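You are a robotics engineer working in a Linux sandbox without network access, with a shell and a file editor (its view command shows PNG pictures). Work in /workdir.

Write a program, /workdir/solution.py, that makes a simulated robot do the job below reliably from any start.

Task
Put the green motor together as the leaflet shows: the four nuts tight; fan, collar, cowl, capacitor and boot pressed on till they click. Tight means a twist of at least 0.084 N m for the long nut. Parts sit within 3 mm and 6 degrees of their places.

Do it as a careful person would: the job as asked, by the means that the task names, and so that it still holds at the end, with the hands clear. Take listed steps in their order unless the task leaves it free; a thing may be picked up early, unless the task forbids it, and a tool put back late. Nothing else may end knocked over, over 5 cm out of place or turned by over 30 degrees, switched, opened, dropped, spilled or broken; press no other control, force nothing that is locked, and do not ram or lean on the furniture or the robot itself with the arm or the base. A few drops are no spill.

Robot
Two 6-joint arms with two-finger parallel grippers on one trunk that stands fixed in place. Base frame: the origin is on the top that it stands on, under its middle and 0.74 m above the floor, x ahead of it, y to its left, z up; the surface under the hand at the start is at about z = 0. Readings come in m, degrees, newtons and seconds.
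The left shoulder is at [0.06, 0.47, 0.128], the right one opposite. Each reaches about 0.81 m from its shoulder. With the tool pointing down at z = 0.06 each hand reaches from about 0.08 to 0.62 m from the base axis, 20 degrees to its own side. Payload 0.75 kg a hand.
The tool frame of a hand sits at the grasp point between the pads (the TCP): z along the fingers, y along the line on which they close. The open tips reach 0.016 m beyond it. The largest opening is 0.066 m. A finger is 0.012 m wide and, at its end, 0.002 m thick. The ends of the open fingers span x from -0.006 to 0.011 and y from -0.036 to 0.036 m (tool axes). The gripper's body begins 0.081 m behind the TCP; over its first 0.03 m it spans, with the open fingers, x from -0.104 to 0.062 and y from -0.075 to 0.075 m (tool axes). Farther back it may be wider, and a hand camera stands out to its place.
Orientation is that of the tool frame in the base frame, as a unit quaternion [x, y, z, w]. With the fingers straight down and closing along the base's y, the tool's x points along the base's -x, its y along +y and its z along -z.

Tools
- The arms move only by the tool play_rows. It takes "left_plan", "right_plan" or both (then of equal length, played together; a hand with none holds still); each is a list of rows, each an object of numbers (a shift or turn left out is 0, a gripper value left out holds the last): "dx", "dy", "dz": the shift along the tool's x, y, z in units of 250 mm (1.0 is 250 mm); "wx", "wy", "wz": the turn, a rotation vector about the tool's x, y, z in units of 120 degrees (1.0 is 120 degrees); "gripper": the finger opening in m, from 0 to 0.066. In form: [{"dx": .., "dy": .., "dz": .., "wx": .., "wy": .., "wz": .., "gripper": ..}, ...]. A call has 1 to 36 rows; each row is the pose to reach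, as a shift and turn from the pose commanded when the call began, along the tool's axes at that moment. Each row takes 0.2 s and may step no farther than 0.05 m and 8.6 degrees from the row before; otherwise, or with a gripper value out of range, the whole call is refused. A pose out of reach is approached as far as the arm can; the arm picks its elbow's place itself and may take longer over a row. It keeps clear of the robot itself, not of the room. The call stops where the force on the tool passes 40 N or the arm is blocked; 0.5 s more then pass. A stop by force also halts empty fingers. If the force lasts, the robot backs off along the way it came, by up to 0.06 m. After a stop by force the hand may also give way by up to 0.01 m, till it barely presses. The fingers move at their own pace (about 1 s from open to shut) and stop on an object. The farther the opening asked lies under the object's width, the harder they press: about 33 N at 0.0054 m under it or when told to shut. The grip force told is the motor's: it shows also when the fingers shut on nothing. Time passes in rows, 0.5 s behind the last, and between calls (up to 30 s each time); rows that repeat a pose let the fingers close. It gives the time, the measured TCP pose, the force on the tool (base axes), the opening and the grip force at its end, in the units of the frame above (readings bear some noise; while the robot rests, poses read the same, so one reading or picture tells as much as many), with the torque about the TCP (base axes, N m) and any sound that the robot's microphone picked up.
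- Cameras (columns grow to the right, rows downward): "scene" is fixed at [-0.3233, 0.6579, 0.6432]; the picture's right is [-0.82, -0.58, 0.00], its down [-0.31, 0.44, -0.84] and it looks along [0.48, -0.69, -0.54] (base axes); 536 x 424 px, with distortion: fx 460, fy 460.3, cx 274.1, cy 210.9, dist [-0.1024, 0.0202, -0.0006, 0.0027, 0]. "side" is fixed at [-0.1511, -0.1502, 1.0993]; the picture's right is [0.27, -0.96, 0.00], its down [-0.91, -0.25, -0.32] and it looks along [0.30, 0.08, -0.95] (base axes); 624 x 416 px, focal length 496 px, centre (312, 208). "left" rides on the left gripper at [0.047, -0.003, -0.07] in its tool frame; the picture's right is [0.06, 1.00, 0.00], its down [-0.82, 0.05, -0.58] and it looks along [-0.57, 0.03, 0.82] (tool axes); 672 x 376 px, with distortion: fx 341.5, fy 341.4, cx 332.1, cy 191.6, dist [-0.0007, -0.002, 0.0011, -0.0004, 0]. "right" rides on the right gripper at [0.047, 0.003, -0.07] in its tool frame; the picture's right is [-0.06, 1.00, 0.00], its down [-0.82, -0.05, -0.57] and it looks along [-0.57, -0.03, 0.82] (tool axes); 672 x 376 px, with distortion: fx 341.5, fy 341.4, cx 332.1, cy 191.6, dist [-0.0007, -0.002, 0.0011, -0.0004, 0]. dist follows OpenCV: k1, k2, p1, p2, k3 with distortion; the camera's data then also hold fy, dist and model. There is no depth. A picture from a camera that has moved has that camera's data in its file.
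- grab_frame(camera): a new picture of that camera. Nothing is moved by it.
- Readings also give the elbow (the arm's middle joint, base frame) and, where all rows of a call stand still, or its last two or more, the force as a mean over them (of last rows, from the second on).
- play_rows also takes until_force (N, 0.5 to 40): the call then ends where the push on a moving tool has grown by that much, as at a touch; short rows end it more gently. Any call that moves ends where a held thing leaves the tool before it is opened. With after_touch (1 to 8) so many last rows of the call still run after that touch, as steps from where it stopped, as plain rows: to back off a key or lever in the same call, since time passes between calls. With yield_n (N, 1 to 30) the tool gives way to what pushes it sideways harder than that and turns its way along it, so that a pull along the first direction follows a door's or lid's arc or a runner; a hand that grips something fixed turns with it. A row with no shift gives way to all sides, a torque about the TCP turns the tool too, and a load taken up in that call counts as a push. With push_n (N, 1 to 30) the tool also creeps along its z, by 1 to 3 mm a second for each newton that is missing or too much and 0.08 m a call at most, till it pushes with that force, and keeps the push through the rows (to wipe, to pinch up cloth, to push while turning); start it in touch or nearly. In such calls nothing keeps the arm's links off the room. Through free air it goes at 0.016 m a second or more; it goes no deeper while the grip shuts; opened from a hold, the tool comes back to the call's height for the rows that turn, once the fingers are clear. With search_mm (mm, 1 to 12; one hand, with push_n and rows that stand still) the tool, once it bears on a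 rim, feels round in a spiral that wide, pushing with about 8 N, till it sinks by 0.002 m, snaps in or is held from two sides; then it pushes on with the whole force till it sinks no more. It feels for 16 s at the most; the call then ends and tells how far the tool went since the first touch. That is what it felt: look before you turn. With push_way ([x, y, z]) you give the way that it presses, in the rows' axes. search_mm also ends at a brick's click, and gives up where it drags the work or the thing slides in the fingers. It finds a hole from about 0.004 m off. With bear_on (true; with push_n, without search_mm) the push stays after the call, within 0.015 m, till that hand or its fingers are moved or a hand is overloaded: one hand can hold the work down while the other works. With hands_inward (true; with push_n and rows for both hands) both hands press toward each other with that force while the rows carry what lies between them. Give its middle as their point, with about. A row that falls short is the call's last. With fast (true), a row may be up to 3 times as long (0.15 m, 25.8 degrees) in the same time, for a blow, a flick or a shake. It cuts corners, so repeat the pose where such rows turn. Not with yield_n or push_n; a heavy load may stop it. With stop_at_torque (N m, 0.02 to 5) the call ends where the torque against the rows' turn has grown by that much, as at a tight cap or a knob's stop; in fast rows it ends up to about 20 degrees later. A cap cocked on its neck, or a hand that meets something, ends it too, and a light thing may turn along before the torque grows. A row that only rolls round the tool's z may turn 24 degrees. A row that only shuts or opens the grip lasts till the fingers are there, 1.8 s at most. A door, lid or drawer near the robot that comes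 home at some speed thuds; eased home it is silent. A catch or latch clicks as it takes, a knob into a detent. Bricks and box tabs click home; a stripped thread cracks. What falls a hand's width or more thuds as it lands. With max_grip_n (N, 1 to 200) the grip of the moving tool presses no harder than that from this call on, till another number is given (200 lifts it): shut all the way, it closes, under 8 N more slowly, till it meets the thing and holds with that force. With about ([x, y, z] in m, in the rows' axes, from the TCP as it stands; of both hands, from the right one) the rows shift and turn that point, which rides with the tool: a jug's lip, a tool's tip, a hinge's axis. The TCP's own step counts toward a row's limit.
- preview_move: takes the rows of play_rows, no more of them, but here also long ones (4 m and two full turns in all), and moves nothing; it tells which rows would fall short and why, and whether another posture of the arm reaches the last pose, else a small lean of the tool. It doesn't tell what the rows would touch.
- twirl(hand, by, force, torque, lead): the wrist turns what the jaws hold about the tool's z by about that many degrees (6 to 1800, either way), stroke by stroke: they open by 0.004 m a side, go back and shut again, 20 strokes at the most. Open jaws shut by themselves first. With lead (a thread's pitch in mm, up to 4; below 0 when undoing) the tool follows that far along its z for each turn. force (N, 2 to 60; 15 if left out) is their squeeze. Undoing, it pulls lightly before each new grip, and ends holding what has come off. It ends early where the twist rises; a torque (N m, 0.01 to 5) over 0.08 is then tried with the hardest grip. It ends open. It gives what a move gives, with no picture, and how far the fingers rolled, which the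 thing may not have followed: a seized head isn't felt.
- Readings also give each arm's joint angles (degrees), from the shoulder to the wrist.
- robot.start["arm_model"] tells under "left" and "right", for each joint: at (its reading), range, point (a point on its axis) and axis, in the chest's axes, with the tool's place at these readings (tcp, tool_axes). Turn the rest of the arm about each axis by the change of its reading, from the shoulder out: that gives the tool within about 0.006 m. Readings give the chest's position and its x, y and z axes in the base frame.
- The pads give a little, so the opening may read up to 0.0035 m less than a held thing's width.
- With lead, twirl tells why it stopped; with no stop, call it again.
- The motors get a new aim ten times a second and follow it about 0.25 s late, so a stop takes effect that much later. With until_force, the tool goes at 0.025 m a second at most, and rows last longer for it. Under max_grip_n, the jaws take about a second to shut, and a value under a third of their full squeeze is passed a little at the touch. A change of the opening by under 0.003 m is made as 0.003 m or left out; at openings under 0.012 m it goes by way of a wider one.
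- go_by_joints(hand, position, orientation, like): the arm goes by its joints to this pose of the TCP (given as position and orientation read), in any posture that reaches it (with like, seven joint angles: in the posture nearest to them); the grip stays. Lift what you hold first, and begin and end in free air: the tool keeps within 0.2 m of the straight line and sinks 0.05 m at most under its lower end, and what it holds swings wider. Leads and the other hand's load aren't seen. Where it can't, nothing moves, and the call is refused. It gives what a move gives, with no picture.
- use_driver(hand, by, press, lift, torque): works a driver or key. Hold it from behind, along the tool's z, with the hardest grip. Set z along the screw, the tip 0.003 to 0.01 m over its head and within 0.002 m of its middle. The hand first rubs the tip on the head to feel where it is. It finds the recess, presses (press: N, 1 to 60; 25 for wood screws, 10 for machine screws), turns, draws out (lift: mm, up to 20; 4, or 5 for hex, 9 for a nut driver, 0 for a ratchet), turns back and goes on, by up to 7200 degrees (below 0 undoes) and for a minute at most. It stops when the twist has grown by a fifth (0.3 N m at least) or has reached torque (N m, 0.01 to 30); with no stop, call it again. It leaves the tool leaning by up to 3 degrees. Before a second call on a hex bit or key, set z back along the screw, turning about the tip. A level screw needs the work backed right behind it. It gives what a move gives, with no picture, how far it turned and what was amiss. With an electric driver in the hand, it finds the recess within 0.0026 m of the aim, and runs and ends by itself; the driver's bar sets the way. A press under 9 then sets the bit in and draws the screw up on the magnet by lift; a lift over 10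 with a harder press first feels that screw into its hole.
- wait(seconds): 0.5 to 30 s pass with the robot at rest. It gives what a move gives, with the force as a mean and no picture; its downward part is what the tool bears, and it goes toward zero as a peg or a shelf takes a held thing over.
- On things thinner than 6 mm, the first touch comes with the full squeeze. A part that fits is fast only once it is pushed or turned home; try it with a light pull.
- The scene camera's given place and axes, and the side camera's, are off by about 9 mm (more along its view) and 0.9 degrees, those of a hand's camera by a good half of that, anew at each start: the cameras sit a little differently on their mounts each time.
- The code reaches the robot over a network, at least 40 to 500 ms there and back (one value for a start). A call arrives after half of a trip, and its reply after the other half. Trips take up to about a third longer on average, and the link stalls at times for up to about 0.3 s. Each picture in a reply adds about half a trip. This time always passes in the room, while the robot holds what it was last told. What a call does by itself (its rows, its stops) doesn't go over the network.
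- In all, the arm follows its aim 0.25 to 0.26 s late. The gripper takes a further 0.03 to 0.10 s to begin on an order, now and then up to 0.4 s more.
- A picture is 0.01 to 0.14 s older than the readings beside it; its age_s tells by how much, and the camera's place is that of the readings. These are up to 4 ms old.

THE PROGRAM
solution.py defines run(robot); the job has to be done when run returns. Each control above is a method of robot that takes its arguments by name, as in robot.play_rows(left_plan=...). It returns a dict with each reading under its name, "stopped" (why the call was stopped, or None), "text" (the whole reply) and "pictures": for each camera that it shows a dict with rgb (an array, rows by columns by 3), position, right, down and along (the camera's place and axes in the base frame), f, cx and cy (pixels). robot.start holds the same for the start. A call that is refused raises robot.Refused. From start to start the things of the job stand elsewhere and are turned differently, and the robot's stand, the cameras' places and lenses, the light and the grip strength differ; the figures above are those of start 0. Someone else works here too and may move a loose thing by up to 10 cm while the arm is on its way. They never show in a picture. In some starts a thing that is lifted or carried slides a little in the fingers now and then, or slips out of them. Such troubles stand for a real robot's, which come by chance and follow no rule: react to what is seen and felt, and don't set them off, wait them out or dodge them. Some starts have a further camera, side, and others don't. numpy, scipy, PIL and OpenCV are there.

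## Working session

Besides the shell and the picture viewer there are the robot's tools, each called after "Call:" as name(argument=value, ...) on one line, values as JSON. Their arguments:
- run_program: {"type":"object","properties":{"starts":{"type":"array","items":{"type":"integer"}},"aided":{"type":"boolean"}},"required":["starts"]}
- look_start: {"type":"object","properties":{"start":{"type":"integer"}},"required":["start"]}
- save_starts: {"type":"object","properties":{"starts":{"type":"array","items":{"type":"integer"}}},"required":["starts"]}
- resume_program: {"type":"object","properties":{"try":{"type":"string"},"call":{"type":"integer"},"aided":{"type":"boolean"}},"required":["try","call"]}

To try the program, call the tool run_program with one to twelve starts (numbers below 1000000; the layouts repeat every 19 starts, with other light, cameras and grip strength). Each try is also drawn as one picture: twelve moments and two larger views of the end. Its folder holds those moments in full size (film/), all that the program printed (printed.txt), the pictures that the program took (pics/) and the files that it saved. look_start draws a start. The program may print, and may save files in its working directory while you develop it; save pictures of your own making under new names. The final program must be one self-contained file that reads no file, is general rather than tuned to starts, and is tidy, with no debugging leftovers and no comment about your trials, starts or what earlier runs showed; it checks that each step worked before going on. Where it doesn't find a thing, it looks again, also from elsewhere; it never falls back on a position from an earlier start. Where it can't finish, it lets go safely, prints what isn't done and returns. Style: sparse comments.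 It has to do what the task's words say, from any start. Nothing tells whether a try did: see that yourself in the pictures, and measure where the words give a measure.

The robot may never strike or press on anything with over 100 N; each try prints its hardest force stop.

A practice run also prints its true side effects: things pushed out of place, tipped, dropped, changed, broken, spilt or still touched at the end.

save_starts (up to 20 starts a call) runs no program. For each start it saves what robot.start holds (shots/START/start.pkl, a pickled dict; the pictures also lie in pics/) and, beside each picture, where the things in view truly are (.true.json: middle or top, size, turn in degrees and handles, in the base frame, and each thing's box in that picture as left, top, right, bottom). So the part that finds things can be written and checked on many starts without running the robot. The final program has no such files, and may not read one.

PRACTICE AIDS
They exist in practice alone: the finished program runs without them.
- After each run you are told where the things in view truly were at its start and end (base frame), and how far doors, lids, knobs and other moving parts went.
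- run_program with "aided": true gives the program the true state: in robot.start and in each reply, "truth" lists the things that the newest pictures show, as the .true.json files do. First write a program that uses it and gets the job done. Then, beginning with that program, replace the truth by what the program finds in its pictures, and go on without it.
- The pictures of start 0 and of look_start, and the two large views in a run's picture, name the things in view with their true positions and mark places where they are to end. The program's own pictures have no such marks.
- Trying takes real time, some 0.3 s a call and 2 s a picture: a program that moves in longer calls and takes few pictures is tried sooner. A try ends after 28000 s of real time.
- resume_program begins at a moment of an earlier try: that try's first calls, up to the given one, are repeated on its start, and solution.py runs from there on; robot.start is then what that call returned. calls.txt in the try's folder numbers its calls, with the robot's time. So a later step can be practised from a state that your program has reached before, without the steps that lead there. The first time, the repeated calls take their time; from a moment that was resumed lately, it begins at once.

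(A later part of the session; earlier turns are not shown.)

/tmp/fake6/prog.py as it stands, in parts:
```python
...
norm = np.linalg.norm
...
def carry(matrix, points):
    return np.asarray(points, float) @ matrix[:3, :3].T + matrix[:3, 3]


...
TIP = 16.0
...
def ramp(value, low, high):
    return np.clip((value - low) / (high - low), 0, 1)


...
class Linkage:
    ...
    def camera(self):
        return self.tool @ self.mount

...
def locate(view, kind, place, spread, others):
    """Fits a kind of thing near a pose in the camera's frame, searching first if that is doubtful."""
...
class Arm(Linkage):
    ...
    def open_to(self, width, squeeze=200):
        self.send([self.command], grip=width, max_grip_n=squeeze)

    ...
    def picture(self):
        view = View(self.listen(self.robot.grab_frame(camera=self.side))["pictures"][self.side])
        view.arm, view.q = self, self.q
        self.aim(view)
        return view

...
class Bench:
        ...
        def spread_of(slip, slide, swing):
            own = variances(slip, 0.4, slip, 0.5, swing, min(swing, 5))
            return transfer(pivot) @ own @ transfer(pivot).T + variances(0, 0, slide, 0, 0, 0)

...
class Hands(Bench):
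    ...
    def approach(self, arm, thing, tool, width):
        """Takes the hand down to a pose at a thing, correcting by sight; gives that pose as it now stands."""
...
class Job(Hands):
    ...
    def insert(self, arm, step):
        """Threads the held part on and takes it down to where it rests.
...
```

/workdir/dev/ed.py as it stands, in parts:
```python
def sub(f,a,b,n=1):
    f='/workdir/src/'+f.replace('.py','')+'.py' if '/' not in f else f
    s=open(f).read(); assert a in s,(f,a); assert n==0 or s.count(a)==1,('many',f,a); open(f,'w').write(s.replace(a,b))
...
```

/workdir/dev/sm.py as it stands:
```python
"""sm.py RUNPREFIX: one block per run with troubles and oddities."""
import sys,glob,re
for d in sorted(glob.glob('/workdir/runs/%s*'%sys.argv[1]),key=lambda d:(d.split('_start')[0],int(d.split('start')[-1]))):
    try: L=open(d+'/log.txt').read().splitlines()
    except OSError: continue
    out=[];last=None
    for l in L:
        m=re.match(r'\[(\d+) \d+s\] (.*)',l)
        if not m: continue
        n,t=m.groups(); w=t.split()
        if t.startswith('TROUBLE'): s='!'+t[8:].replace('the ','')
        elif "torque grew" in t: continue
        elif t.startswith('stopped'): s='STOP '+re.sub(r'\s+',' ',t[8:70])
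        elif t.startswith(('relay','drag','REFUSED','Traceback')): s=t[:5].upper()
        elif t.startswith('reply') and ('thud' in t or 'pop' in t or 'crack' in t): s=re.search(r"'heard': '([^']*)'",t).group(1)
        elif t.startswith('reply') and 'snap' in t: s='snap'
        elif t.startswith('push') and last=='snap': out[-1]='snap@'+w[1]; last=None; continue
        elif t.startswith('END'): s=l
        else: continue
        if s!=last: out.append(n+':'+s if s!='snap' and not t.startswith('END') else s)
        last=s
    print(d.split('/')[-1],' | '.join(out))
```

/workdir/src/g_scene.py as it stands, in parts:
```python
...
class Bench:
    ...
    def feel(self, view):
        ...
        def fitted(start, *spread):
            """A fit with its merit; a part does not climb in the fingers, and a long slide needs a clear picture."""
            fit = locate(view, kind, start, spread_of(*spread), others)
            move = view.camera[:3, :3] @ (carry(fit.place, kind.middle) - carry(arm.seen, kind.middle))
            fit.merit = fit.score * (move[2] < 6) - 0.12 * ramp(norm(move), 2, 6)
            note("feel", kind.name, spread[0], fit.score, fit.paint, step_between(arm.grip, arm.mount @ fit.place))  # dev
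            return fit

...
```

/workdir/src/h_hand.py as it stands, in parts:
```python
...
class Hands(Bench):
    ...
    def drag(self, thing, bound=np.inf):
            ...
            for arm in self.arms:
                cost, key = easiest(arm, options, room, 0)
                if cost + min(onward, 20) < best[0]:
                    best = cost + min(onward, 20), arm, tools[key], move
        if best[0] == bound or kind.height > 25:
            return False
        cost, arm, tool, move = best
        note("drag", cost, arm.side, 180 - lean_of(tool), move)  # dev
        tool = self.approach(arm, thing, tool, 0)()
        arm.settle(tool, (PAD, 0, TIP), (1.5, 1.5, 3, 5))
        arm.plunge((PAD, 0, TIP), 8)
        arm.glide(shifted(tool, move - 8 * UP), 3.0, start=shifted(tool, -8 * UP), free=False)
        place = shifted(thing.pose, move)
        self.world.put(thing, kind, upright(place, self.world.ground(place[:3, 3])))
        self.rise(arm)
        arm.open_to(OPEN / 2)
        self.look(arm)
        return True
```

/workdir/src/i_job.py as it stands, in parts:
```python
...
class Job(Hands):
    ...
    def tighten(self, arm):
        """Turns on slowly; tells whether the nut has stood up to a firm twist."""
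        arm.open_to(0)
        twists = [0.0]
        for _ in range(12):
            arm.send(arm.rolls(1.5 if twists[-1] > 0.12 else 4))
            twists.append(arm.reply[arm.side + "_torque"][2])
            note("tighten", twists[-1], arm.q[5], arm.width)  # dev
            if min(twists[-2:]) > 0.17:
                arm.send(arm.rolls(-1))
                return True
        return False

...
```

```bash
cd /workdir; ls -la v/a.png; ls runs | tail -15; for r in 62 72 82; do echo == $r; grep -n -E "plan (dust )?seal|probe|pinch|closed|TROUBLE|feel" runs/031_start$r/log.txt | grep -A14 -E "plan (dust )?seal" | head -50 | cut -c1-170; done
```

```text
-rw-r--r-- 1 agent agent 1219706 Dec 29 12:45 v/a.png
030_start66
030_start69
030_start72
031_start62
031_start72
031_start73
031_start74
031_start75
031_start76
031_start77
031_start78
031_start79
031_start80
031_start81
031_start82
== 62
315:[219 323s] plan dust seal right 8.68 [-26.37 -82.83   0.02] tilt 27.97 [114.22  11.83 124.26 -42.92  35.01 -91.03]
325:[227 339s] probe 17.2 3.7
326:[229 342s] pinch 19.15 19.6 0.1
327:[229 342s] closed dust seal 19.6 0.1 [-1.66  1.42 19.39]
328:[231 344s] feel dust seal 0.5 0.25 0.49 [ 0.96  0.24 -0.39  0.14 -0.53  0.33]
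329:[231 344s] feel dust seal 1.2 0.33 0.53 [ 1.41  0.21 -6.91  0.36 -1.19  1.6 ]
330:[231 344s] feel dust seal 3.5 0.49 0.99 [  1.33   1.96 -31.1    2.13   2.68  -6.04]
331:[231 344s] feel dust seal 2 0.66 1.0 [  0.72   2.24 -38.11   3.7    2.33  -7.12]
332:[231 344s] feel dust seal 1 0.65 1.0 [  0.79   2.28 -38.48   4.33   1.66  -6.82]
336:[234 358s] feel dust seal 0.5 0.1 0.01 [ 1.18 -1.5   0.13 -1.26 -0.73  0.86]
337:[234 358s] feel dust seal 1.2 0.17 0.01 [-3.24 -7.25  9.52 -8.14  3.69 -0.75]
338:[234 358s] feel dust seal 3.5 0.29 0.11 [ -8.28 -17.86 -20.92 -21.84  10.7   -3.48]
339:[234 358s] feel dust seal 2 0.3 0.09 [ -8.47 -18.47 -26.76 -18.71   9.17  -3.06]
340:[234 358s] feel dust seal 1 0.28 0.1 [ -9.03 -18.15 -22.39 -21.98  11.13  -4.55]
341:[234 358s] feel dust seal 2 0.26 0.77 [ 23.78  39.89  15.96  48.65 -32.08  16.12]
--
364:[250 390s] plan dust seal right 8.56 [-26.98 -78.23   0.01] tilt 28.01 [114.15  12.51 123.43 -42.89  34.85 -91.84]
374:[258 405s] probe 17.6 0.5
377:[261 408s] probe 17.2 0.5
380:[264 412s] probe 17.4 0.0
381:[267 419s] pinch 19.15 19.6 0.2
382:[267 419s] closed dust seal 19.6 0.2 [-3.88  3.74 19.62]
383:[269 421s] feel dust seal 0.5 0.82 1.0 [ 0.59  0.53 -0.53  0.11  0.52 -0.31]
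387:[272 436s] feel dust seal 0.5 0.84 0.98 [-0.07 -0.04 -0.11 -0.15  0.46 -0.23]
389:[275 439s] feel dust seal 0.5 0.83 0.99 [-0.04 -0.03 -0.2   0.02  0.19 -0.13]
393:[278 442s] feel dust seal 0.5 0.83 0.99 [-0.03  0.04 -0.05  0.16  0.22 -0.2 ]
399:[280 446s] feel dust seal 0.5 0.48 0.9 [ 0.67 -0.37  0.27 -0.33 -0.19  0.34]
400:[280 446s] feel dust seal 1.2 0.51 0.9 [ 0.77 -0.17  0.58  0.86 -1.13  1.07]
401:[280 446s] feel dust seal 3.5 0.52 0.9 [ 0.85 -0.19  0.92  0.98 -1.54  1.61]
402:[280 446s] feel dust seal 2 0.49 0.9 [ 0.7  -0.16  0.68  0.98 -0.23 -0.66]
403:[280 446s] feel dust seal 1 0.51 0.9 [ 0.76 -0.04  0.64  2.45 -1.09 -0.63]
== 72
304:[213 406s] plan dust seal right 3.01 [  52.68 -166.91   -0.12] tilt 0.12 [ 92.2    5.31 127.73   0.26  47.14  -7.12]
313:[222 428s] probe 18.1 3.9
314:[224 430s] pinch 19.15 19.2 0.1
315:[224 430s] closed dust seal 19.2 0.1 [ 3.67 -0.47 18.27]
316:[226 432s] feel dust seal 0.5 0.08 0.12 [-0.52 -0.81 -1.37  0.29  0.04 -0.01]
317:[226 432s] feel dust seal 1.2 0.08 0.25 [-0.19 -2.46 -3.29  2.85  0.49 -0.19]
318:[226 432s] feel dust seal 3.5 0.57 0.94 [  0.52  -7.02 -25.22 -15.35  -2.63  -0.33]
319:[226 432s] feel dust seal 2 0.88 0.95 [ -0.11  -1.37 -35.49  -0.5   -0.1   -0.15]
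323:[228 438s] feel dust seal 0.5 0.13 0.03 [-0.85  1.68  0.1   1.55  0.59 -0.06]
324:[228 438s] feel dust seal 1.2 0.14 0.37 [-2.22  6.39  9.73  6.1   1.6  -1.72]
325:[228 438s] feel dust seal 3.5 0.18 0.3 [-6.88 28.98 11.06 39.19  7.98 -4.03]
326:[228 438s] feel dust seal 2 0.2 0.36 [-2.51  6.31  9.52  4.8   1.65 -2.14]
327:[228 438s] feel dust seal 1 0.14 0.36 [-2.97  7.69  6.99  7.68  2.29 -1.04]
328:[228 438s] feel dust seal 2 0.22 0.11 [  3.26 -20.17  11.43 -33.32  -5.67  -0.48]
329:[228 438s] feel dust seal 2 0.17 0.41 [-5.79 21.93 19.15 38.45  8.65 -4.07]
--
346:[239 478s] plan dust seal right 2.98 [  51.7  -167.62    0.01] tilt 0.01 [ 92.4    5.21 127.94   0.11  46.95   2.55]
353:[246 490s] probe 18.1 2.9
354:[248 492s] pinch 19.15 19.2 1.4
355:[248 492s] closed dust seal 19.2 1.4 [ 2.65  0.64 16.9 ]
356:[250 494s] feel dust seal 0.5 0.87 1.0 [-0.31  0.14 -0.05  0.21  0.03  0.03]
360:[252 501s] feel dust seal 0.5 0.79 1.0 [ 0.01  0.05 -0.1   0.04 -0.   -0.  ]
362:[255 505s] feel dust seal 0.5 0.78 1.0 [ 0.   -0.06  0.11  0.07 -0.01  0.  ]
368:[260 511s] feel dust seal 0.5 0.76 1.0 [-0.01 -0.03  0.02 -0.13 -0.03  0.  ]
374:[262 514s] feel dust seal 0.5 0.76 1.0 [-0.01 -0.05 -0.25 -0.66  0.05  0.  ]
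395:[280 535s] closed spacer 14.8 33.1 [ 3.24  0.19 18.22]
396:[282 537s] feel spacer 0.5 0.88 0.92 [-0.46 -0.    0.67 -0.02  0.17  0.01]
400:[284 542s] feel spacer 0.5 0.84 1.0 [-0.08  0.27 -0.36  0.33  0.08 -0.01]
402:[287 545s] feel spacer 0.5 0.82 1.0 [-0.03  0.15 -0.26  0.03  0.08 -0.  ]
405:[289 548s] feel spacer 0.5 0.78 1.0 [ 0.02 -0.15  0.23  0.59  0.18  0.01]
411:[291 551s] feel spacer 0.5 0.77 1.0 [-0.   -0.08  0.17  0.13  0.04  0.  ]
== 82
860:[772 467s] plan dust seal right 2.9 [  20.3  -167.85   -0.04] tilt 0.06 [ 97.4    6.22 126.31  -0.59  47.56  -2.29]
868:[780 484s] probe 18.6 5.2
869:[782 490s] pinch 19.15 19.6 0.8
870:[782 490s] closed dust seal 19.6 0.8 [ 2.17 -2.59 17.01]
871:[784 493s] feel dust seal 0.5 0.09 0.02 [-0.18 -1.25 -0.89 -0.15 -0.14  0.06]
872:[784 493s] feel dust seal 1.2 0.1 0.0 [-0.22 -1.43 -2.88  2.33  0.51  1.06]
873:[784 493s] feel dust seal 3.5 0.08 0.33 [ 2.77 -9.35 12.13  2.19  0.59 -3.21]
874:[784 493s] feel dust seal 2 0.08 0.0 [ 0.05 -3.   -2.07  3.3   0.53  0.47]
875:[784 493s] feel dust seal 1 0.1 0.01 [-0.22 -1.74 -2.03  1.53  0.31  0.22]
876:[784 493s] feel dust seal 2 0.11 0.0 [ -0.12  -1.97  -2.56 -13.24  -2.07   1.54]
877:[784 493s] feel dust seal 2 0.05 0.18 [ 1.05 -5.16  7.75 25.25  4.89 -0.19]
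878:[784 493s] feel dust seal 2 0.02 0.17 [  3.41 -14.07  -4.6  -47.84 -10.22  -1.97]
879:[784 493s] feel dust seal 2 0.07 0.19 [ 1.04 -2.57  6.01 48.93 10.39 -1.68]
880:[784 493s] feel dust seal 2 0.03 0.19 [  3.46 -16.85  -0.85 -58.31 -11.67  -0.6 ]
881:[784 493s] feel dust seal 2 0.08 0.23 [ 1.1  -3.11  7.6  85.23 17.56 -1.55]
--
899:[801 509s] plan dust seal right 3.27 [  36.85 -164.97    0.37] tilt 0.02 [ 93.81   6.31 126.01  -0.61  47.78  23.73]
908:[810 524s] probe 18.2 4.1
909:[812 526s] pinch 19.15 19.3 0.6
910:[812 526s] closed dust seal 19.3 0.6 [ 2.1  -0.11 18.48]
911:[814 528s] feel dust seal 0.5 0.75 1.0 [ 0.05  0.21 -0.66  0.46  0.02 -0.  ]
915:[816 536s] feel dust seal 0.5 0.71 1.0 [ 0.07  0.1  -0.31  0.26  0.05 -0.01]
916:[816 536s] feel dust seal 1.2 0.69 1.0 [ 0.13  0.19 -0.5   0.47 -0.06 -0.14]
917:[816 536s] feel dust seal 3.5 0.68 1.0 [ 0.13  0.21 -0.55  0.5  -0.08 -0.21]
918:[816 536s] feel dust seal 2 0.69 1.0 [ 0.13  0.2  -0.54  0.49  0.01 -0.08]
919:[816 536s] feel dust seal 1 0.68 1.0 [ 0.12  0.21 -0.54  0.5   0.02 -0.03]
921:[819 541s] feel dust seal 0.5 0.72 1.0 [ 0.02  0.04 -0.04  0.17 -0.08 -0.  ]
922:[819 541s] feel dust seal 1.2 0.71 1.0 [ 0.02  0.06 -0.08  0.2  -0.11 -0.01]
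923:[819 541s] feel dust seal 3.5 0.71 1.0 [ 0.02  0.06 -0.07  0.23 -0.11 -0.  ]
924:[819 541s] feel dust seal 2 0.71 1.0 [ 0.03  0.07 -0.09  0.25 -0.13 -0.02]
925:[819 541s] feel dust seal 1 0.71 1.0 [ 0.03  0.06 -0.08  0.25 -0.13 -0.  ]
```

View /workdir/v/a.png

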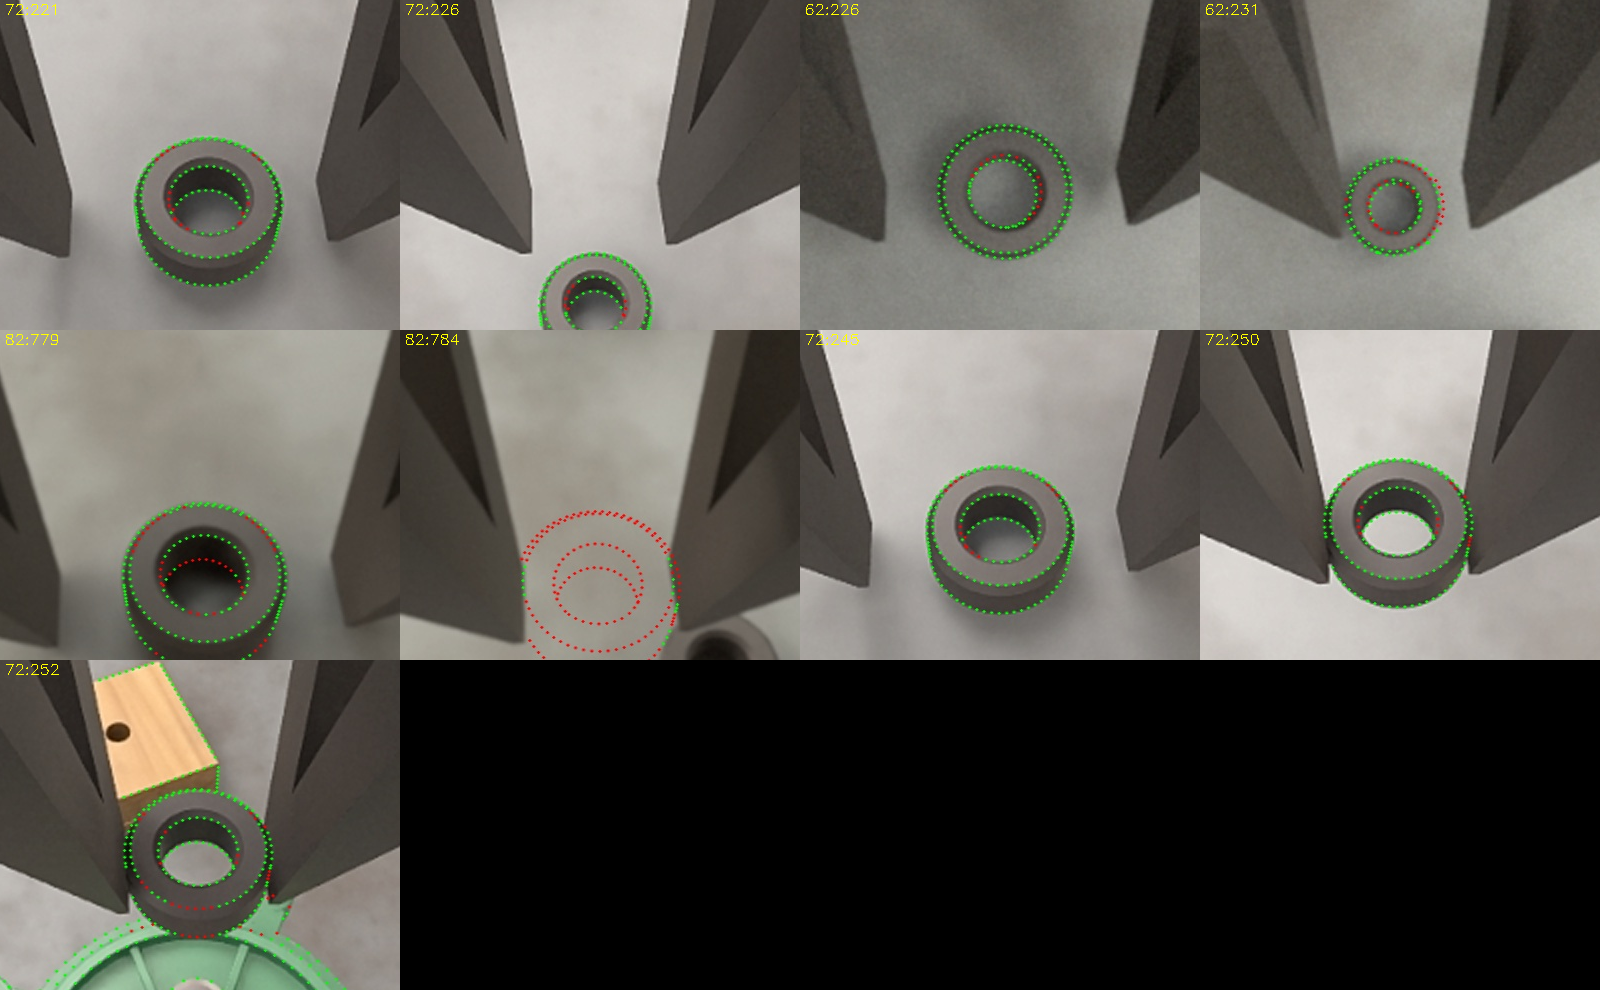

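```bash
cd /workdir; python dev/sm.py 031 | cut -c1-220; python dev/sm.py 030 | cut -c1-220
```

```text
031_start62 227:STOP right stopped in row 1 (right hand): the held thing left the t | 235:!dust seal has slipped out of fingers  | 258:STOP right stopped in row 1 (right hand): the held thing left the t | 350:STOP by opt
031_start72 160:STOP left stopped in row 5 (left hand): the held thing left the too | 160:!end shield has slipped out of fingers  | 229:!dust seal has slipped out of fingers  | 297:STOP by option | [297 560s] END cpu 151
031_start73 199:STOP right stopped in row 1 (right hand): the held thing left the t | 262:!spacer was not where it had been  | 303:STOP by option | [303 511s] END cpu 125 real 1895
031_start74 297:STOP by option | [297 397s] END cpu 111 real 1565
031_start75 203:STOP right stopped in row 1 (right hand): the held thing left the t | 291:STOP by option | [291 521s] END cpu 151 real 1897
031_start76 334:STOP by option | [334 439s] END cpu 108 real 1658
031_start77 185:!end shield was not where it had been  | 332:STOP by option | [332 595s] END cpu 144 real 2070
031_start78 103:DRAG  | 296:STOP by option | [296 413s] END cpu 134 real 1625
031_start79 181:!end shield was not where it had been  | 306:STOP by option | [306 466s] END cpu 110 real 1742
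031_start80 189:STOP right stopped in row 1 (right hand): the held thing left the t | 271:STOP by option | [271 527s] END cpu 115 real 1840
031_start81 296:STOP by option | [296 405s] END cpu 130 real 1655
031_start82 329:DRAG  | 330:STOP left stopped in row 12 (left hand): the held thing left the to | 331:!left hand was stopped on its way  | 634:DRAG  | 785:!dust seal has slipped out of fingers  | 882:STOP by option | [88
030_start56 snap@20 | snap@25 | snap@29 | snap@20 | snap@29 | [799 1259s] END cpu 179 real 3734
030_start57 303:RELAY | snap@25 | snap@29 | snap@25 | snap@25 | snap@20 | [985 1387s] END cpu 223 real 4096
030_start58 snap@25 | snap@20 | snap@20 | snap@25 | snap@25 | [840 1275s] END cpu 181 real 3838
030_start59 118:DRAG  | 119:STOP left stopped in row 4 (left hand): the held thing left the too | 120:!left hand was stopped on its way  | 198:DRAG  | 572:RELAY | snap@25 | snap@25 | snap@29 | snap@25 | snap@25 | [1048 1
030_start60 247:STOP left stopped in row 13 (left hand): the held thing left the to | 247:!nut has slipped out of fingers  | 261:RELAY | snap@25 | snap@25 | snap@20 | snap@25 | snap@25 | [981 1471s] END cpu 210 real 4185
030_start61 snap@20 | snap@25 | snap@25 | snap@20 | snap@29 | [850 1470s] END cpu 217 real 4203
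030_start62 417:STOP left stopped in row 8 (left hand): the held thing left the too | 417:!nut has slipped out of fingers  | 533:!dust seal is not on its place  | 601:!dust seal was not found  | [660 1807s] END cpu 613 r
030_start63 169:DRAG  | 445:STOP left stopped in row 9 (left hand): the held thing left the too | 445:!nut has slipped out of fingers  | 464:RELAY | snap@25 | snap@20 | snap@25 | snap@29 | snap@29 | [995 1721s] END cpu 2
030_start64 275:RELAY | snap@14 | snap@29 | snap@25 | snap@29 | snap@20 | [951 1476s] END cpu 212 real 4198
030_start66 516:STOP right stopped in row 1 (right hand): the held thing left the t | snap@20 | snap@14 | snap@25 | snap@33 | snap@20 | [862 1421s] END cpu 181 real 4031
030_start69 552:RELAY | 699:!no free way for right hand  | 715:STOP right stopped in row 20 (right hand): the force on the tool pa | 716:!right hand was stopped on its way  | 754:!spacer was not where it had been  | snap
030_start72 447:RELAY | 465:STOP left stopped in row 5 (left hand): the held thing left the too | 465:!nut has slipped out of fingers  | 637:!spacer was not found  | [673 1468s] END cpu 288 real 3823
```

```bash
cd /workdir; cat src/c_parts.py; grep -n "TIP\b\|PAD\b" src/a_base.py src/b_shapes.py | head
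```

```text
# ---------------------------------------------------------------- the hand and the parts

SHARP = 1
PAD = 3.5
TIP = 16.0
STUD_RADIUS = 56.0
STUD_ANGLES = (45, 135, 225, 315)
STUD_TOP = 125.5
PLATE, PLATE_TOP = 67.5, 6.2
RIM_TOP = 105.5
CUP_RADIUS = 73.0
CUP_TOP = 73.3
CUP_FLOOR = 54.0
ROTOR_HOME, ROTOR_IN_BLOCK = 14.0, 8.0
SHAFT_TOP = 179.0


@lru_cache
def fingers(width):
    """What the two fingers fill at this opening, in the tool's frame."""
    blade = [(-1.6, 0, 16), (8.8, 0, 16), (-1.6, 2, 16), (8.8, 2, 16), (17, 4, -30), (17, 23.5, -30),
             (-20.2, 5.1, -35), (-20.2, 24, -35)]
    root = [(x, y, z) for x in (-22, 18) for y, z in ((5, -30), (24, -30), (42, -66), (42, -81), (5, -81))]
    return [Block([(x, way * (y + width / 2), z) for x, y, z in part]) for part in (blade, root) for way in (-1, 1)]


def finger_edges(width):
    """Thin slices whose outlines are those of the fingers' ends."""
    face = [(8.8, 0, 16), (-1.6, 0, 16), (15.2, 18.4, -20), (-20.2, 5.1, -35)]
    return [Wire(np.array(face) * [1, way, 1] + [0, way * width / 2, 0], ((0, 1), (0, 2), (1, 3))) for way in (-1, 1)]


def cuboid(xs, ys, zs):
    return Block(list(itertools.product(xs, ys, zs)))


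BODY = [cuboid((-34, 34), (-76, 76), (-130, -81)), cuboid((0, 70), (-26, 26), (-111, -62)),
        cuboid((-110, 0), (-36, 36), (-180, -84)), cuboid((-45, 62), (-55, 55), (-235, -110))]
MAST = [Lathe((0, 0), (50, 0), (50, 46), (43, 48), (43, 72), (35, 75), (35, 120), (0, 120)),
        Block([p + c for p in around(28, range(0, 360, 45)) for c in ([0, 0, 100], [-160, 0, 565])])]
PEDESTALS = [solid for y in (-470, 470) for solid in (
    Lathe((0, 0), (105, 0), (105, 8), (70, 10), (0, 10), at=(60, y)),
    Lathe((0, 10), (70, 10), (70, 85), (58, 88), (58, 165), (0, 165), at=(60, y)),
    cuboid((-140, 0), (y - 52, y + 52), (0, 70)))]


class Kind:
    """A sort of thing, with its origin under its middle.

    paint lists coloured bands as (colour, inner radius, outer radius, height); width is what the
    fingers close on, tips the height at which their ends do it, and period the turn after which
    it looks the same (0 if it is round).
    """

    def __init__(self, name, solids, paint, width=0.0, tips=0.0, period=0, mass=0.0, gap=6.0, pad=PAD, squeeze=200):
        self.name, self.solids, self.paint, self.width, self.tips = name, solids, paint, width, tips
        self.period, self.mass, self.pad, self.squeeze = period, mass, pad, squeeze
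        self.spots = [(colour, np.vstack([around(r, range(0, 360, 24), z) for r in np.linspace(inner, outer, 3)]))
                      for colour, inner, outer, z in paint]
        self.cloud = cloud(solids, gap)
        self.height = self.cloud[:, 2].max()
        self.radius = norm(self.cloud[:, :2], axis=1).max()
        self.middle = (self.cloud.min(0) + self.cloud.max(0)) / 2
        self.size = norm(self.cloud - self.middle, axis=1).max()
        self.base, self.turned, self.on_side, self.hold, self.wall = self, pose(), False, 0.0, 0.0
        self.lying = self.inverted = self.twin = None


class Stance(Kind):
    """A part that is not upright. turned is its own frame in this one; twin is what it may be mistaken for."""

    def __init__(self, base, turned, paint, width, tips, period):
        super().__init__(base.name, [Turned(solid, turned) for solid in base.solids], [paint], width or base.width, tips,
                         period, base.mass, squeeze=base.squeeze)
        self.base, self.turned = base, turned


class Lying(Stance):
    """A part on its side, with its top toward x. centre and hold are heights on the upright part."""

    def __init__(self, base, colour, level, centre, hold=None, width=None, period=180):
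        paint = (colour, 0, centre, 1.5 * level) if level > 40 else (colour, 0, 0.5 * min(level, centre), 2 * level)
        super().__init__(base, pose((-centre, 0, level), ry(90)), paint, width, level - 1 - level / 8, period)
        if level > 40:
            self.spots = [(colour, self.cloud[::15])]
        base.lying, self.on_side, self.hold = self, True, (hold or centre) - centre
        self.twin = self if period == 360 else None


class Inverted(Stance):
    """A part on its head. One that is too wide for the fingers is taken by its wall."""

    def __init__(self, base, paint, tips, wall=0.0):
        super().__init__(base, pose(base.height * UP, ry(180)), paint, 3.0 * bool(wall), tips, 0)
        base.inverted, base.twin, self.twin, self.wall = self, self, base, wall


def lug(angle, start, half, low, high):
    corners = np.array([(x, y, 0) for x in (start, STUD_RADIUS - 2) for y in (-half, half)])
    return prism(corners @ rz(angle).T, low, high + 0.3, seen=False)


def housing_solids():
    solids = [Lathe((23.1, 30), (45.3, 30), (45.3, RIM_TOP, SHARP), (40.1, RIM_TOP, SHARP), (40.1, 94.8),
                    (23.1, 94.8, SHARP)),
              Lathe((0, 6), (36, 6), (36, 28), (50, 28), (50, 99), (46, 99), (46, 92), (22, 92), (22, 34), (0, 34),
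                    seen=False),
              Lathe((28, 94), (38, 94), (38, 104), (28, 104), seen=False),
              box(PLATE, PLATE, 0, PLATE_TOP),
              prism([(x, y) for x in (-65.5, -54.5) for y in (-49, 49)], 6, 7.1, seen=False)]
    for angle in STUD_ANGLES:
        at = around(STUD_RADIUS, angle)
        solids.append(Lathe((0, RIM_TOP), (3, RIM_TOP), (3, STUD_TOP - 0.6), (2.4, STUD_TOP), (0, STUD_TOP), at=at))
        solids.append(Lathe((0, 28), (7, 28), (7, 38), (3, 38), (3, 97), (7, 97), (7, RIM_TOP), (0, RIM_TOP),
                            at=at, seen=False))
        solids.append(lug(angle, 43, 6.5, 97, RIM_TOP))
        solids.append(Lathe((0, 6), (6.8, 6), (5.8, 11.8), (0, 11.8), at=around(82.7, angle), seen=False))
    return solids


def shield_solids():
    solids = [Lathe((13, 0), (44.9, 0), (44.9, 8.4, SHARP), (40.8, 8.4), (40.8, 12.8, SHARP), (39.8, 13.8),
                    (37, 13.8, SHARP), (37, 9), (18.8, 9), (18.8, 23.2, SHARP), (18, 24), (5.9, 24, SHARP),
                    (5.9, 18.2), (13, 18.2))]
    for angle in STUD_ANGLES:
        solids.append(Lathe((3.55, 0), (7.85, 0), (7.85, 8.3, SHARP), (7.35, 8.8), (3.55, 8.8, SHARP),
                            at=around(STUD_RADIUS, angle)))
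        solids.append(lug(angle, 42, 6.5, 0, 8.4))
    return solids


HOUSING = Kind("housing", housing_solids(), [("copper", 29, 36, 104), ("green", 41.5, 44, RIM_TOP)], period=90)
CUP = Kind("cup", [Lathe((0, 48.3), (18.8, 48.3), (18.8, CUP_TOP, SHARP), (15.7, CUP_TOP, SHARP), (15.7, CUP_FLOOR),
                         (0, CUP_FLOOR))], [])
BLOCK = Kind("block", [box(36, 36, 0, 29.5)], [("wood", 16, 33, 29.5)], period=90)
LEAFLET = Kind("leaflet", [Block([(x, y, z) for y in (-210, 210) for x, z in ((0, 0), (135, 265), (138, 263), (3, 0))]),
                           prism([(3, -210), (3, 210), (193, -210), (193, 210)], 0, 2)], [], gap=14)
ROTOR = Kind("rotor", [Lathe((0, 0), (5, 0), (5, 21), (13, 21), (13, 29), (7, 29), (7, 31), (19.7, 31),
                             (22.5, 36.5, SHARP), (22.5, 78.5, SHARP), (19.7, 84.3, SHARP), (7, 84.3),
                             (7, 91.5, SHARP), (5, 91.5), (5, 164), (4, 165), (0, 165))],
             [("grey", 9, 18, 84.3)], 10, 115, mass=0.8)
STAND = Kind("stand", BLOCK.solids + [Turned(ROTOR.solids[0], pose(ROTOR_IN_BLOCK * UP))], BLOCK.paint, period=90)
SLINGER = Kind("slinger", [Lathe((6.2, 0), (15, 0), (15, 5.35), (12.4, 8), (6.5, 8), (5.2, 6.8, SHARP), (5.2, 0.8))],
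               [("white", 8.3, 12, 8)], 30, 2)
BEARING = Kind("bearing", [Lathe((5.9, 0), (13, 0), (13, 7.15, SHARP), (12.15, 8), (10.95, 7.5, SHARP),
                                 (7.4, 7.5, SHARP), (6.4, 8), (5.35, 6.95, SHARP), (5.35, 0.15))],
               [("pink", 8.3, 9.8, 7.6), ("grey", 11.8, 12.2, 8)], 26, 2)
SHIELD = Kind("end shield", shield_solids(), [("green", 8, 17, 24), ("green", 21, 35, 9)], 37.5, 15, period=90, mass=0.1)
NUT = Kind("nut", [prism(around(7.68, range(30, 390, 60)), 0, 14.2),
                   Lathe((3, 0), (3.5, 0), (3.5, 14.19), (3, 14.3, SHARP))], [("steel", 4.2, 5.6, 14)], 13, 6.5, period=60, pad=0.5)
SEAL = Kind("dust seal", [Lathe((5.4, 0), (9.15, 0), (10, 0.85), (10, 7.15), (9.15, 8, SHARP), (5.85, 8),
                                (5.45, 6.7, SHARP))], [("black", 6.5, 8.8, 8)], 20, 2.4, squeeze=4)
SPACER = Kind("spacer", [Lathe((5.6, 0), (7.95, 0), (7.95, 7.8, SHARP), (7.75, 8), (6.05, 8, SHARP), (5.6, 7.3))],
              [("brass", 6.1, 7.4, 8)], 16, 2)
FAN = Kind("fan", [Lathe((5.2, 0), (37, 0), (37, 2.4), (11, 2.4), (11, 22, SHARP), (5.2, 22, SHARP))],
           [("yellow", 13, 34, 2.4)], 22, 13)
COLLAR = Kind("collar", [Lathe((5.3, 0), (8.5, 0), (8.5, 8.5), (8, 9), (6.15, 9, SHARP), (5.3, 8.3))],
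              [("red", 6.2, 7.8, 9)], 17, 2.5)
COWL = Kind("cowl", [Lathe((42.5, 0), (44, 0), (44, 50), (43, 50.8), (41.7, 50.8, SHARP), (41.7, 49.2),
                           (22, 49.2), (22, 67.3), (21, 68.5), (0, 68.5), (0, 48), (42.5, 48))],
            [("black", 23, 41, 49.5)], 44, 54, mass=0.08)
CAPACITOR = Kind("capacitor", [Lathe((0, 0), (3.2, 0, SHARP), (8.2, 0, SHARP), (10.6, 0, SHARP), (13.3, 0), (15, 1.7, SHARP),
                                     (15, 54.3, SHARP), (13.3, 56), (0, 56))],
                 [("white", 0, 12, 56)], 30, 42, mass=0.05)
BOOT = Kind("boot", [Lathe((16.4, 0), (17.7, 0), (18, 0.3), (18, 13.3, SHARP), (16, 15), (0, 15), (0, 11.2),
                           (15.4, 11.2, SHARP), (15.4, 1, SHARP))],
            [("blue", 0, 15, 15)], 36, 5, squeeze=8)
LYING = (Lying(NUT, "steel", 6.65, 7.1, width=15), Lying(SLINGER, "white", 15, 3, period=360),
         Lying(BEARING, "steel", 13, 4), Lying(SEAL, "black", 10, 4), Lying(SPACER, "brass", 8, 4),
         Lying(COLLAR, "red", 8.5, 4.5), Lying(CAPACITOR, "white", 15, 28, 38, period=360),
         Lying(BOOT, "blue", 18, 7.5, period=360), Lying(COWL, "black", 44, 25, 57, period=360),
         Lying(ROTOR, "black", 22.5, 58, 122, period=360))
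INVERTED = (Inverted(SLINGER, ("white", 8.3, 12, 8), 2), Inverted(CAPACITOR, ("white", 4.5, 7, 56), 42),
            Inverted(BOOT, ("blue", 0, 15, 15), 5), Inverted(COWL, ("black", 23, 41, 68.5), 58, 43))
```

```bash
cd /workdir; cp -r src /tmp/src_031; cat dev/ed.py; cat > /tmp/e.py <<'EOF'
import sys; sys.path.insert(0, 'dev')
from ed import *
sub('g_scene', '''            """A fit with its merit; a part does not climb in the fingers, and a long slide needs a clear picture."""
            fit = locate(view, kind, start, spread_of(*spread), others)
            move = view.camera[:3, :3] @ (carry(fit.place, kind.middle) - carry(arm.seen, kind.middle))
            fit.merit = fit.score * (move[2] < 6) - 0.12 * ramp(norm(move), 2, 6)
''', '''            """A fit with its merit; a part neither climbs nor hangs below the fingers, and a long slide needs a clear picture."""
            fit = locate(view, kind, start, spread_of(*spread), others)
            move = view.camera[:3, :3] @ (carry(fit.place, kind.middle) - carry(arm.seen, kind.middle))
            possible = move[2] < 6 and carry(arm.mount @ fit.place, kind.cloud)[:, 2].min() < TIP + 1
            fit.merit = fit.score * possible - 0.12 * ramp(norm(move), 2, 6)
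''')
sub('h_hand', '''        tool = self.approach(arm, thing, tool, 0)()
''', '''        arm.open_to(0)
        tool = self.approach(arm, thing, tool, 0)()
''')
EOF
python /tmp/e.py; diff -r /tmp/src_031 src; cat src/z_dev.py; cat dev/build.py
```

```text
def sub(f,a,b,n=1):
    f='/workdir/src/'+f.replace('.py','')+'.py' if '/' not in f else f
    s=open(f).read(); assert a in s,(f,a); assert n==0 or s.count(a)==1,('many',f,a); open(f,'w').write(s.replace(a,b))
def between(f,a,b,new):
    f='/workdir/src/'+f.replace('.py','')+'.py' if '/' not in f else f
    s=open(f).read(); i=s.index(a); j=len(s) if b is None else s.index(b,i+1); open(f,'w').write(s[:i]+new+s[j:])
diff -r /tmp/src_031/g_scene.py src/g_scene.py
58c58
<             """A fit with its merit; a part does not climb in the fingers, and a long slide needs a clear picture."""
---
>             """A fit with its merit; a part neither climbs nor hangs below the fingers, and a long slide needs a clear picture."""
61c61,62
<             fit.merit = fit.score * (move[2] < 6) - 0.12 * ramp(norm(move), 2, 6)
---
>             possible = move[2] < 6 and carry(arm.mount @ fit.place, kind.cloud)[:, 2].min() < TIP + 1
>             fit.merit = fit.score * possible - 0.12 * ramp(norm(move), 2, 6)
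diff -r /tmp/src_031/h_hand.py src/h_hand.py
301a302
>         arm.open_to(0)
import os, pickle, time, traceback, io
np.set_printoptions(precision=2, suppress=True, linewidth=220)
DEV = dict(log=None, calls=0, clock=0.0, pic=0, truth=None, dir='.', draw=True)
def note(*a):
    if DEV['log'] is None: DEV['log'] = open(DEV['dir'] + '/log.txt', 'w', buffering=1)
    print('[%d %.0fs]' % (DEV['calls'], DEV['clock']), *[round(float(x), 2) if isinstance(x, (float, np.floating)) else x for x in a], file=DEV['log'])
def note_fit(view, thing, fit):
    view.__dict__.setdefault('tried', []).append((thing, fit))
def note_view(bench, view):
    tried = view.__dict__.get('tried', [])
    note('view', view.number, view.arm.side, ' | '.join('%s %.2f/%.1f/%.1f%s' % (t.kind.name[-6:], f.score, f.share, f.paint, ' s%.0f' % f.surprise * int(f.surprise > 8) if t in view.fits and hasattr(f, 'surprise') else '' if t in view.fits else ' X%.0f' % getattr(f, 'surprise', 0)) for t, f in tried if f.count > 20 and (f.share > 0.25 or f.count > 50) and t.state != 'held'))
    if not DEV['draw']: return
    im = cv2.resize((255 * (view.rgb[:, :, ::-1] / 255.) ** 0.8).astype(np.uint8), None, fx=2, fy=2, interpolation=cv2.INTER_CUBIC)
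    for f in {id(f): f for f in [f for _, f in tried] + list(view.fits.values())}.values():
        if f.count >= 10 and hasattr(f, 'hits') and len(f.hits) == len(f.points):
            for p, h in zip(view.project(carry(f.place, f.points)), f.hits):
                cv2.circle(im, tuple(int(v) for v in ((p + 0.5) * 2 - 0.5) * 16), 14, (0, 255, 0) if h else (0, 0, 255), -1, cv2.LINE_AA, 4)
    os.makedirs(DEV['dir'] + '/o', exist_ok=True)
    cv2.imwrite(DEV['dir'] + '/o/%03d.jpg' % view.number, im[::-1, ::-1])
    view.tried = []
NAMES = {'rotor': 'cleaned rotor', 'bearing': 'bearing', 'fan': 'cooling fan', 'capacitor': 'motor capacitor'}
def note_truth(kind):
    for t in DEV['truth'] or []:
        if NAMES.get(kind.name, kind.name) in t['name'] and (kind is not NUT or t['centre'][2] > 0.05): note('  truth', t['name'], [round(1000 * c) for c in t['centre']], 'z', t['foot_top_z'], 'yaw', t['yaw'], 'tilt', t['tilt'], {k: v for k, v in t.items() if k not in ('name', 'centre', 'size', 'yaw', 'tilt', 'foot_top_z', 'box')} or '')
def note_world(bench):
    for t in bench.world.present():
        s = np.sqrt(np.abs(np.diag(bench.world.filter.spread)[t.span]))
        note('  thing', t.kind.name, t.state, 'MISSED' * int(t.missed), t.pose[:3, 3], 'yaw %.1f lean %.1f' % (heading(t.pose[:, 0]), lean_of(t.pose)), s[:3])
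    for a in bench.arms: note('  arm', a.side, a.errors[:12], a.mount[:3, 3], step_between(a.nominal.base, a.chain.base), a.bias[-1], a.bias[1])
def _slim(self): return {k: v for k, v in self.__dict__.items() if k in ('rgb', 'size', 'focal', 'centre', 'lens')}
View.__getstate__ = _slim
class Saver(pickle.Pickler):
    def persistent_id(self, o):
        if isinstance(o, Kind): return o.name + '~' * o.on_side + '^' * isinstance(o, Inverted)
        if isinstance(o, Recorder): return '#robot'
        if isinstance(o, type) and globals().get(o.__name__) is o and o.__module__ == Kind.__module__: return '@' + o.__name__
        if isinstance(o, dict) and 'pictures' in o: return '#reply'
class Loader(pickle.Unpickler):
    def persistent_load(self, k):
        if k == '#robot': return DEV['robot']
        if k == '#reply': return {}
        if k[0] == '@': return globals()[k[1:]]
        v = next(v for v in globals().values() if isinstance(v, Kind) and v.name == k.rstrip('~^'))
        return v.lying if k[-1] == '~' else v.inverted if k[-1] == '^' else v
def checkpoint(bench, name):
    note('=====', name, 'cpu %.0f real %.0f' % (time.process_time(), time.time() - DEV['t0']))
    with open(DEV['dir'] + '/state_%s_%d.pkl' % (name.replace(' ', ''), DEV['calls']), 'wb') as f: Saver(f).dump(bench)
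    if OPTS.get('stop') == name.replace(' ', ''): raise KeyboardInterrupt
class Recorder:
    def __init__(self, robot):
        self.r, self.Refused, self.start = robot, robot.Refused, robot.start
        self.n = 0; self.f = open(DEV['dir'] + '/rec000.pkl', 'wb'); pickle.dump(robot.start, self.f)
    def __getattr__(self, name):
        def call(**kw):
            DEV['calls'] += 1
            if self.f.tell() > 30e6: self.n += 1; self.f.close(); self.f = open(DEV['dir'] + '/rec%03d.pkl' % self.n, 'wb')
            try: d = getattr(self.r, name)(**kw)
            except self.Refused as e:
                note('REFUSED', name, e); pickle.dump((name, kw, e.args), self.f); raise
            pickle.dump((name, kw, d), self.f); self.f.flush()
            DEV['clock'] = d.get('clock', DEV['clock'])
            if name == 'grab_frame': DEV['truth'] = d.get('truth')
            if name == 'preview_move': return d
            odd = {k: v for k, v in d.items() if v and not k.startswith(('left_', 'right_', 'chest')) and 'allow a turn' not in k and not k.startswith(('stopped in','arm_model','stops so')) and k not in ('text', 'clock', 'truth', 'pictures', 'taken')}
            if odd: note('reply', name, odd)
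            return d
        return call
_View_init = View.__init__
def _init(self, p): _View_init(self, p); self.number = DEV['calls']
View.__init__ = _init
_run = run
def run(robot):
    DEV['t0'] = time.time()
    DEV['robot'] = robot = Recorder(robot)
    try:
        if 'state' in OPTS:
            DEV['calls'] = int(OPTS['state'].split('_')[-1][:-4])
            bench = Loader(open('/workdir/runs/' + OPTS['state'], 'rb')).load()
            globals().get('experiment', Job.work)(bench)
        elif 'exp' in OPTS: experiment(Job(robot))
        else: _run(robot)
    except KeyboardInterrupt: note('stopped by option')
    except Exception:
        note(traceback.format_exc()); print(traceback.format_exc()[-600:])
    note('END cpu %.0f real %.0f' % (time.process_time(), time.time() - DEV['t0']))
import glob,sys,re
final='final' in sys.argv
src=''.join(open(f).read() for f in sorted(glob.glob('/workdir/src/[a-y]_*.py')))
if final:
    src=''.join(l for l in src.splitlines(True) if not l.rstrip().endswith('# dev'))
else:
    opts=dict(a.split('=',1) for a in sys.argv[1:] if '=' in a)
    src+='\n\nOPTS=%r\n'%opts+open('/workdir/src/z_dev.py').read()
    if 'exp' in opts: src+='\n'+open('/workdir/dev/'+opts['exp']).read()
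compile(src,'solution.py','exec')
open('/workdir/solution.py','w').write(src)
print(len(src.splitlines()),'lines','final' if final else 'dev')
```

```bash
cd /workdir; export OMP_NUM_THREADS=1 OPENBLAS_NUM_THREADS=1; python dev/build.py; time timeout 500 python dev/fake.py 6 2>&1 | tail -8
```

```text
2601 lines dev
The motor is put together.
6 calls 439 sim 556 cpu 31 roto:L10/0.9 slin:L30/11.1 bear:L20/6.3 end:L10/3.5 nut:L0/3.7 nut:L0/4.8 nut:L0/3.9 RELAY nut:R0/3.9 dust:R0/3.8 spac:R0/3.1 fan:R0/1.9 coll:R0/3.0 cowl:R0/0.8 capa:R20/2.2 boot:R0/3.7
real	0m31.362s
user	0m31.138s
sys	0m0.112s
```

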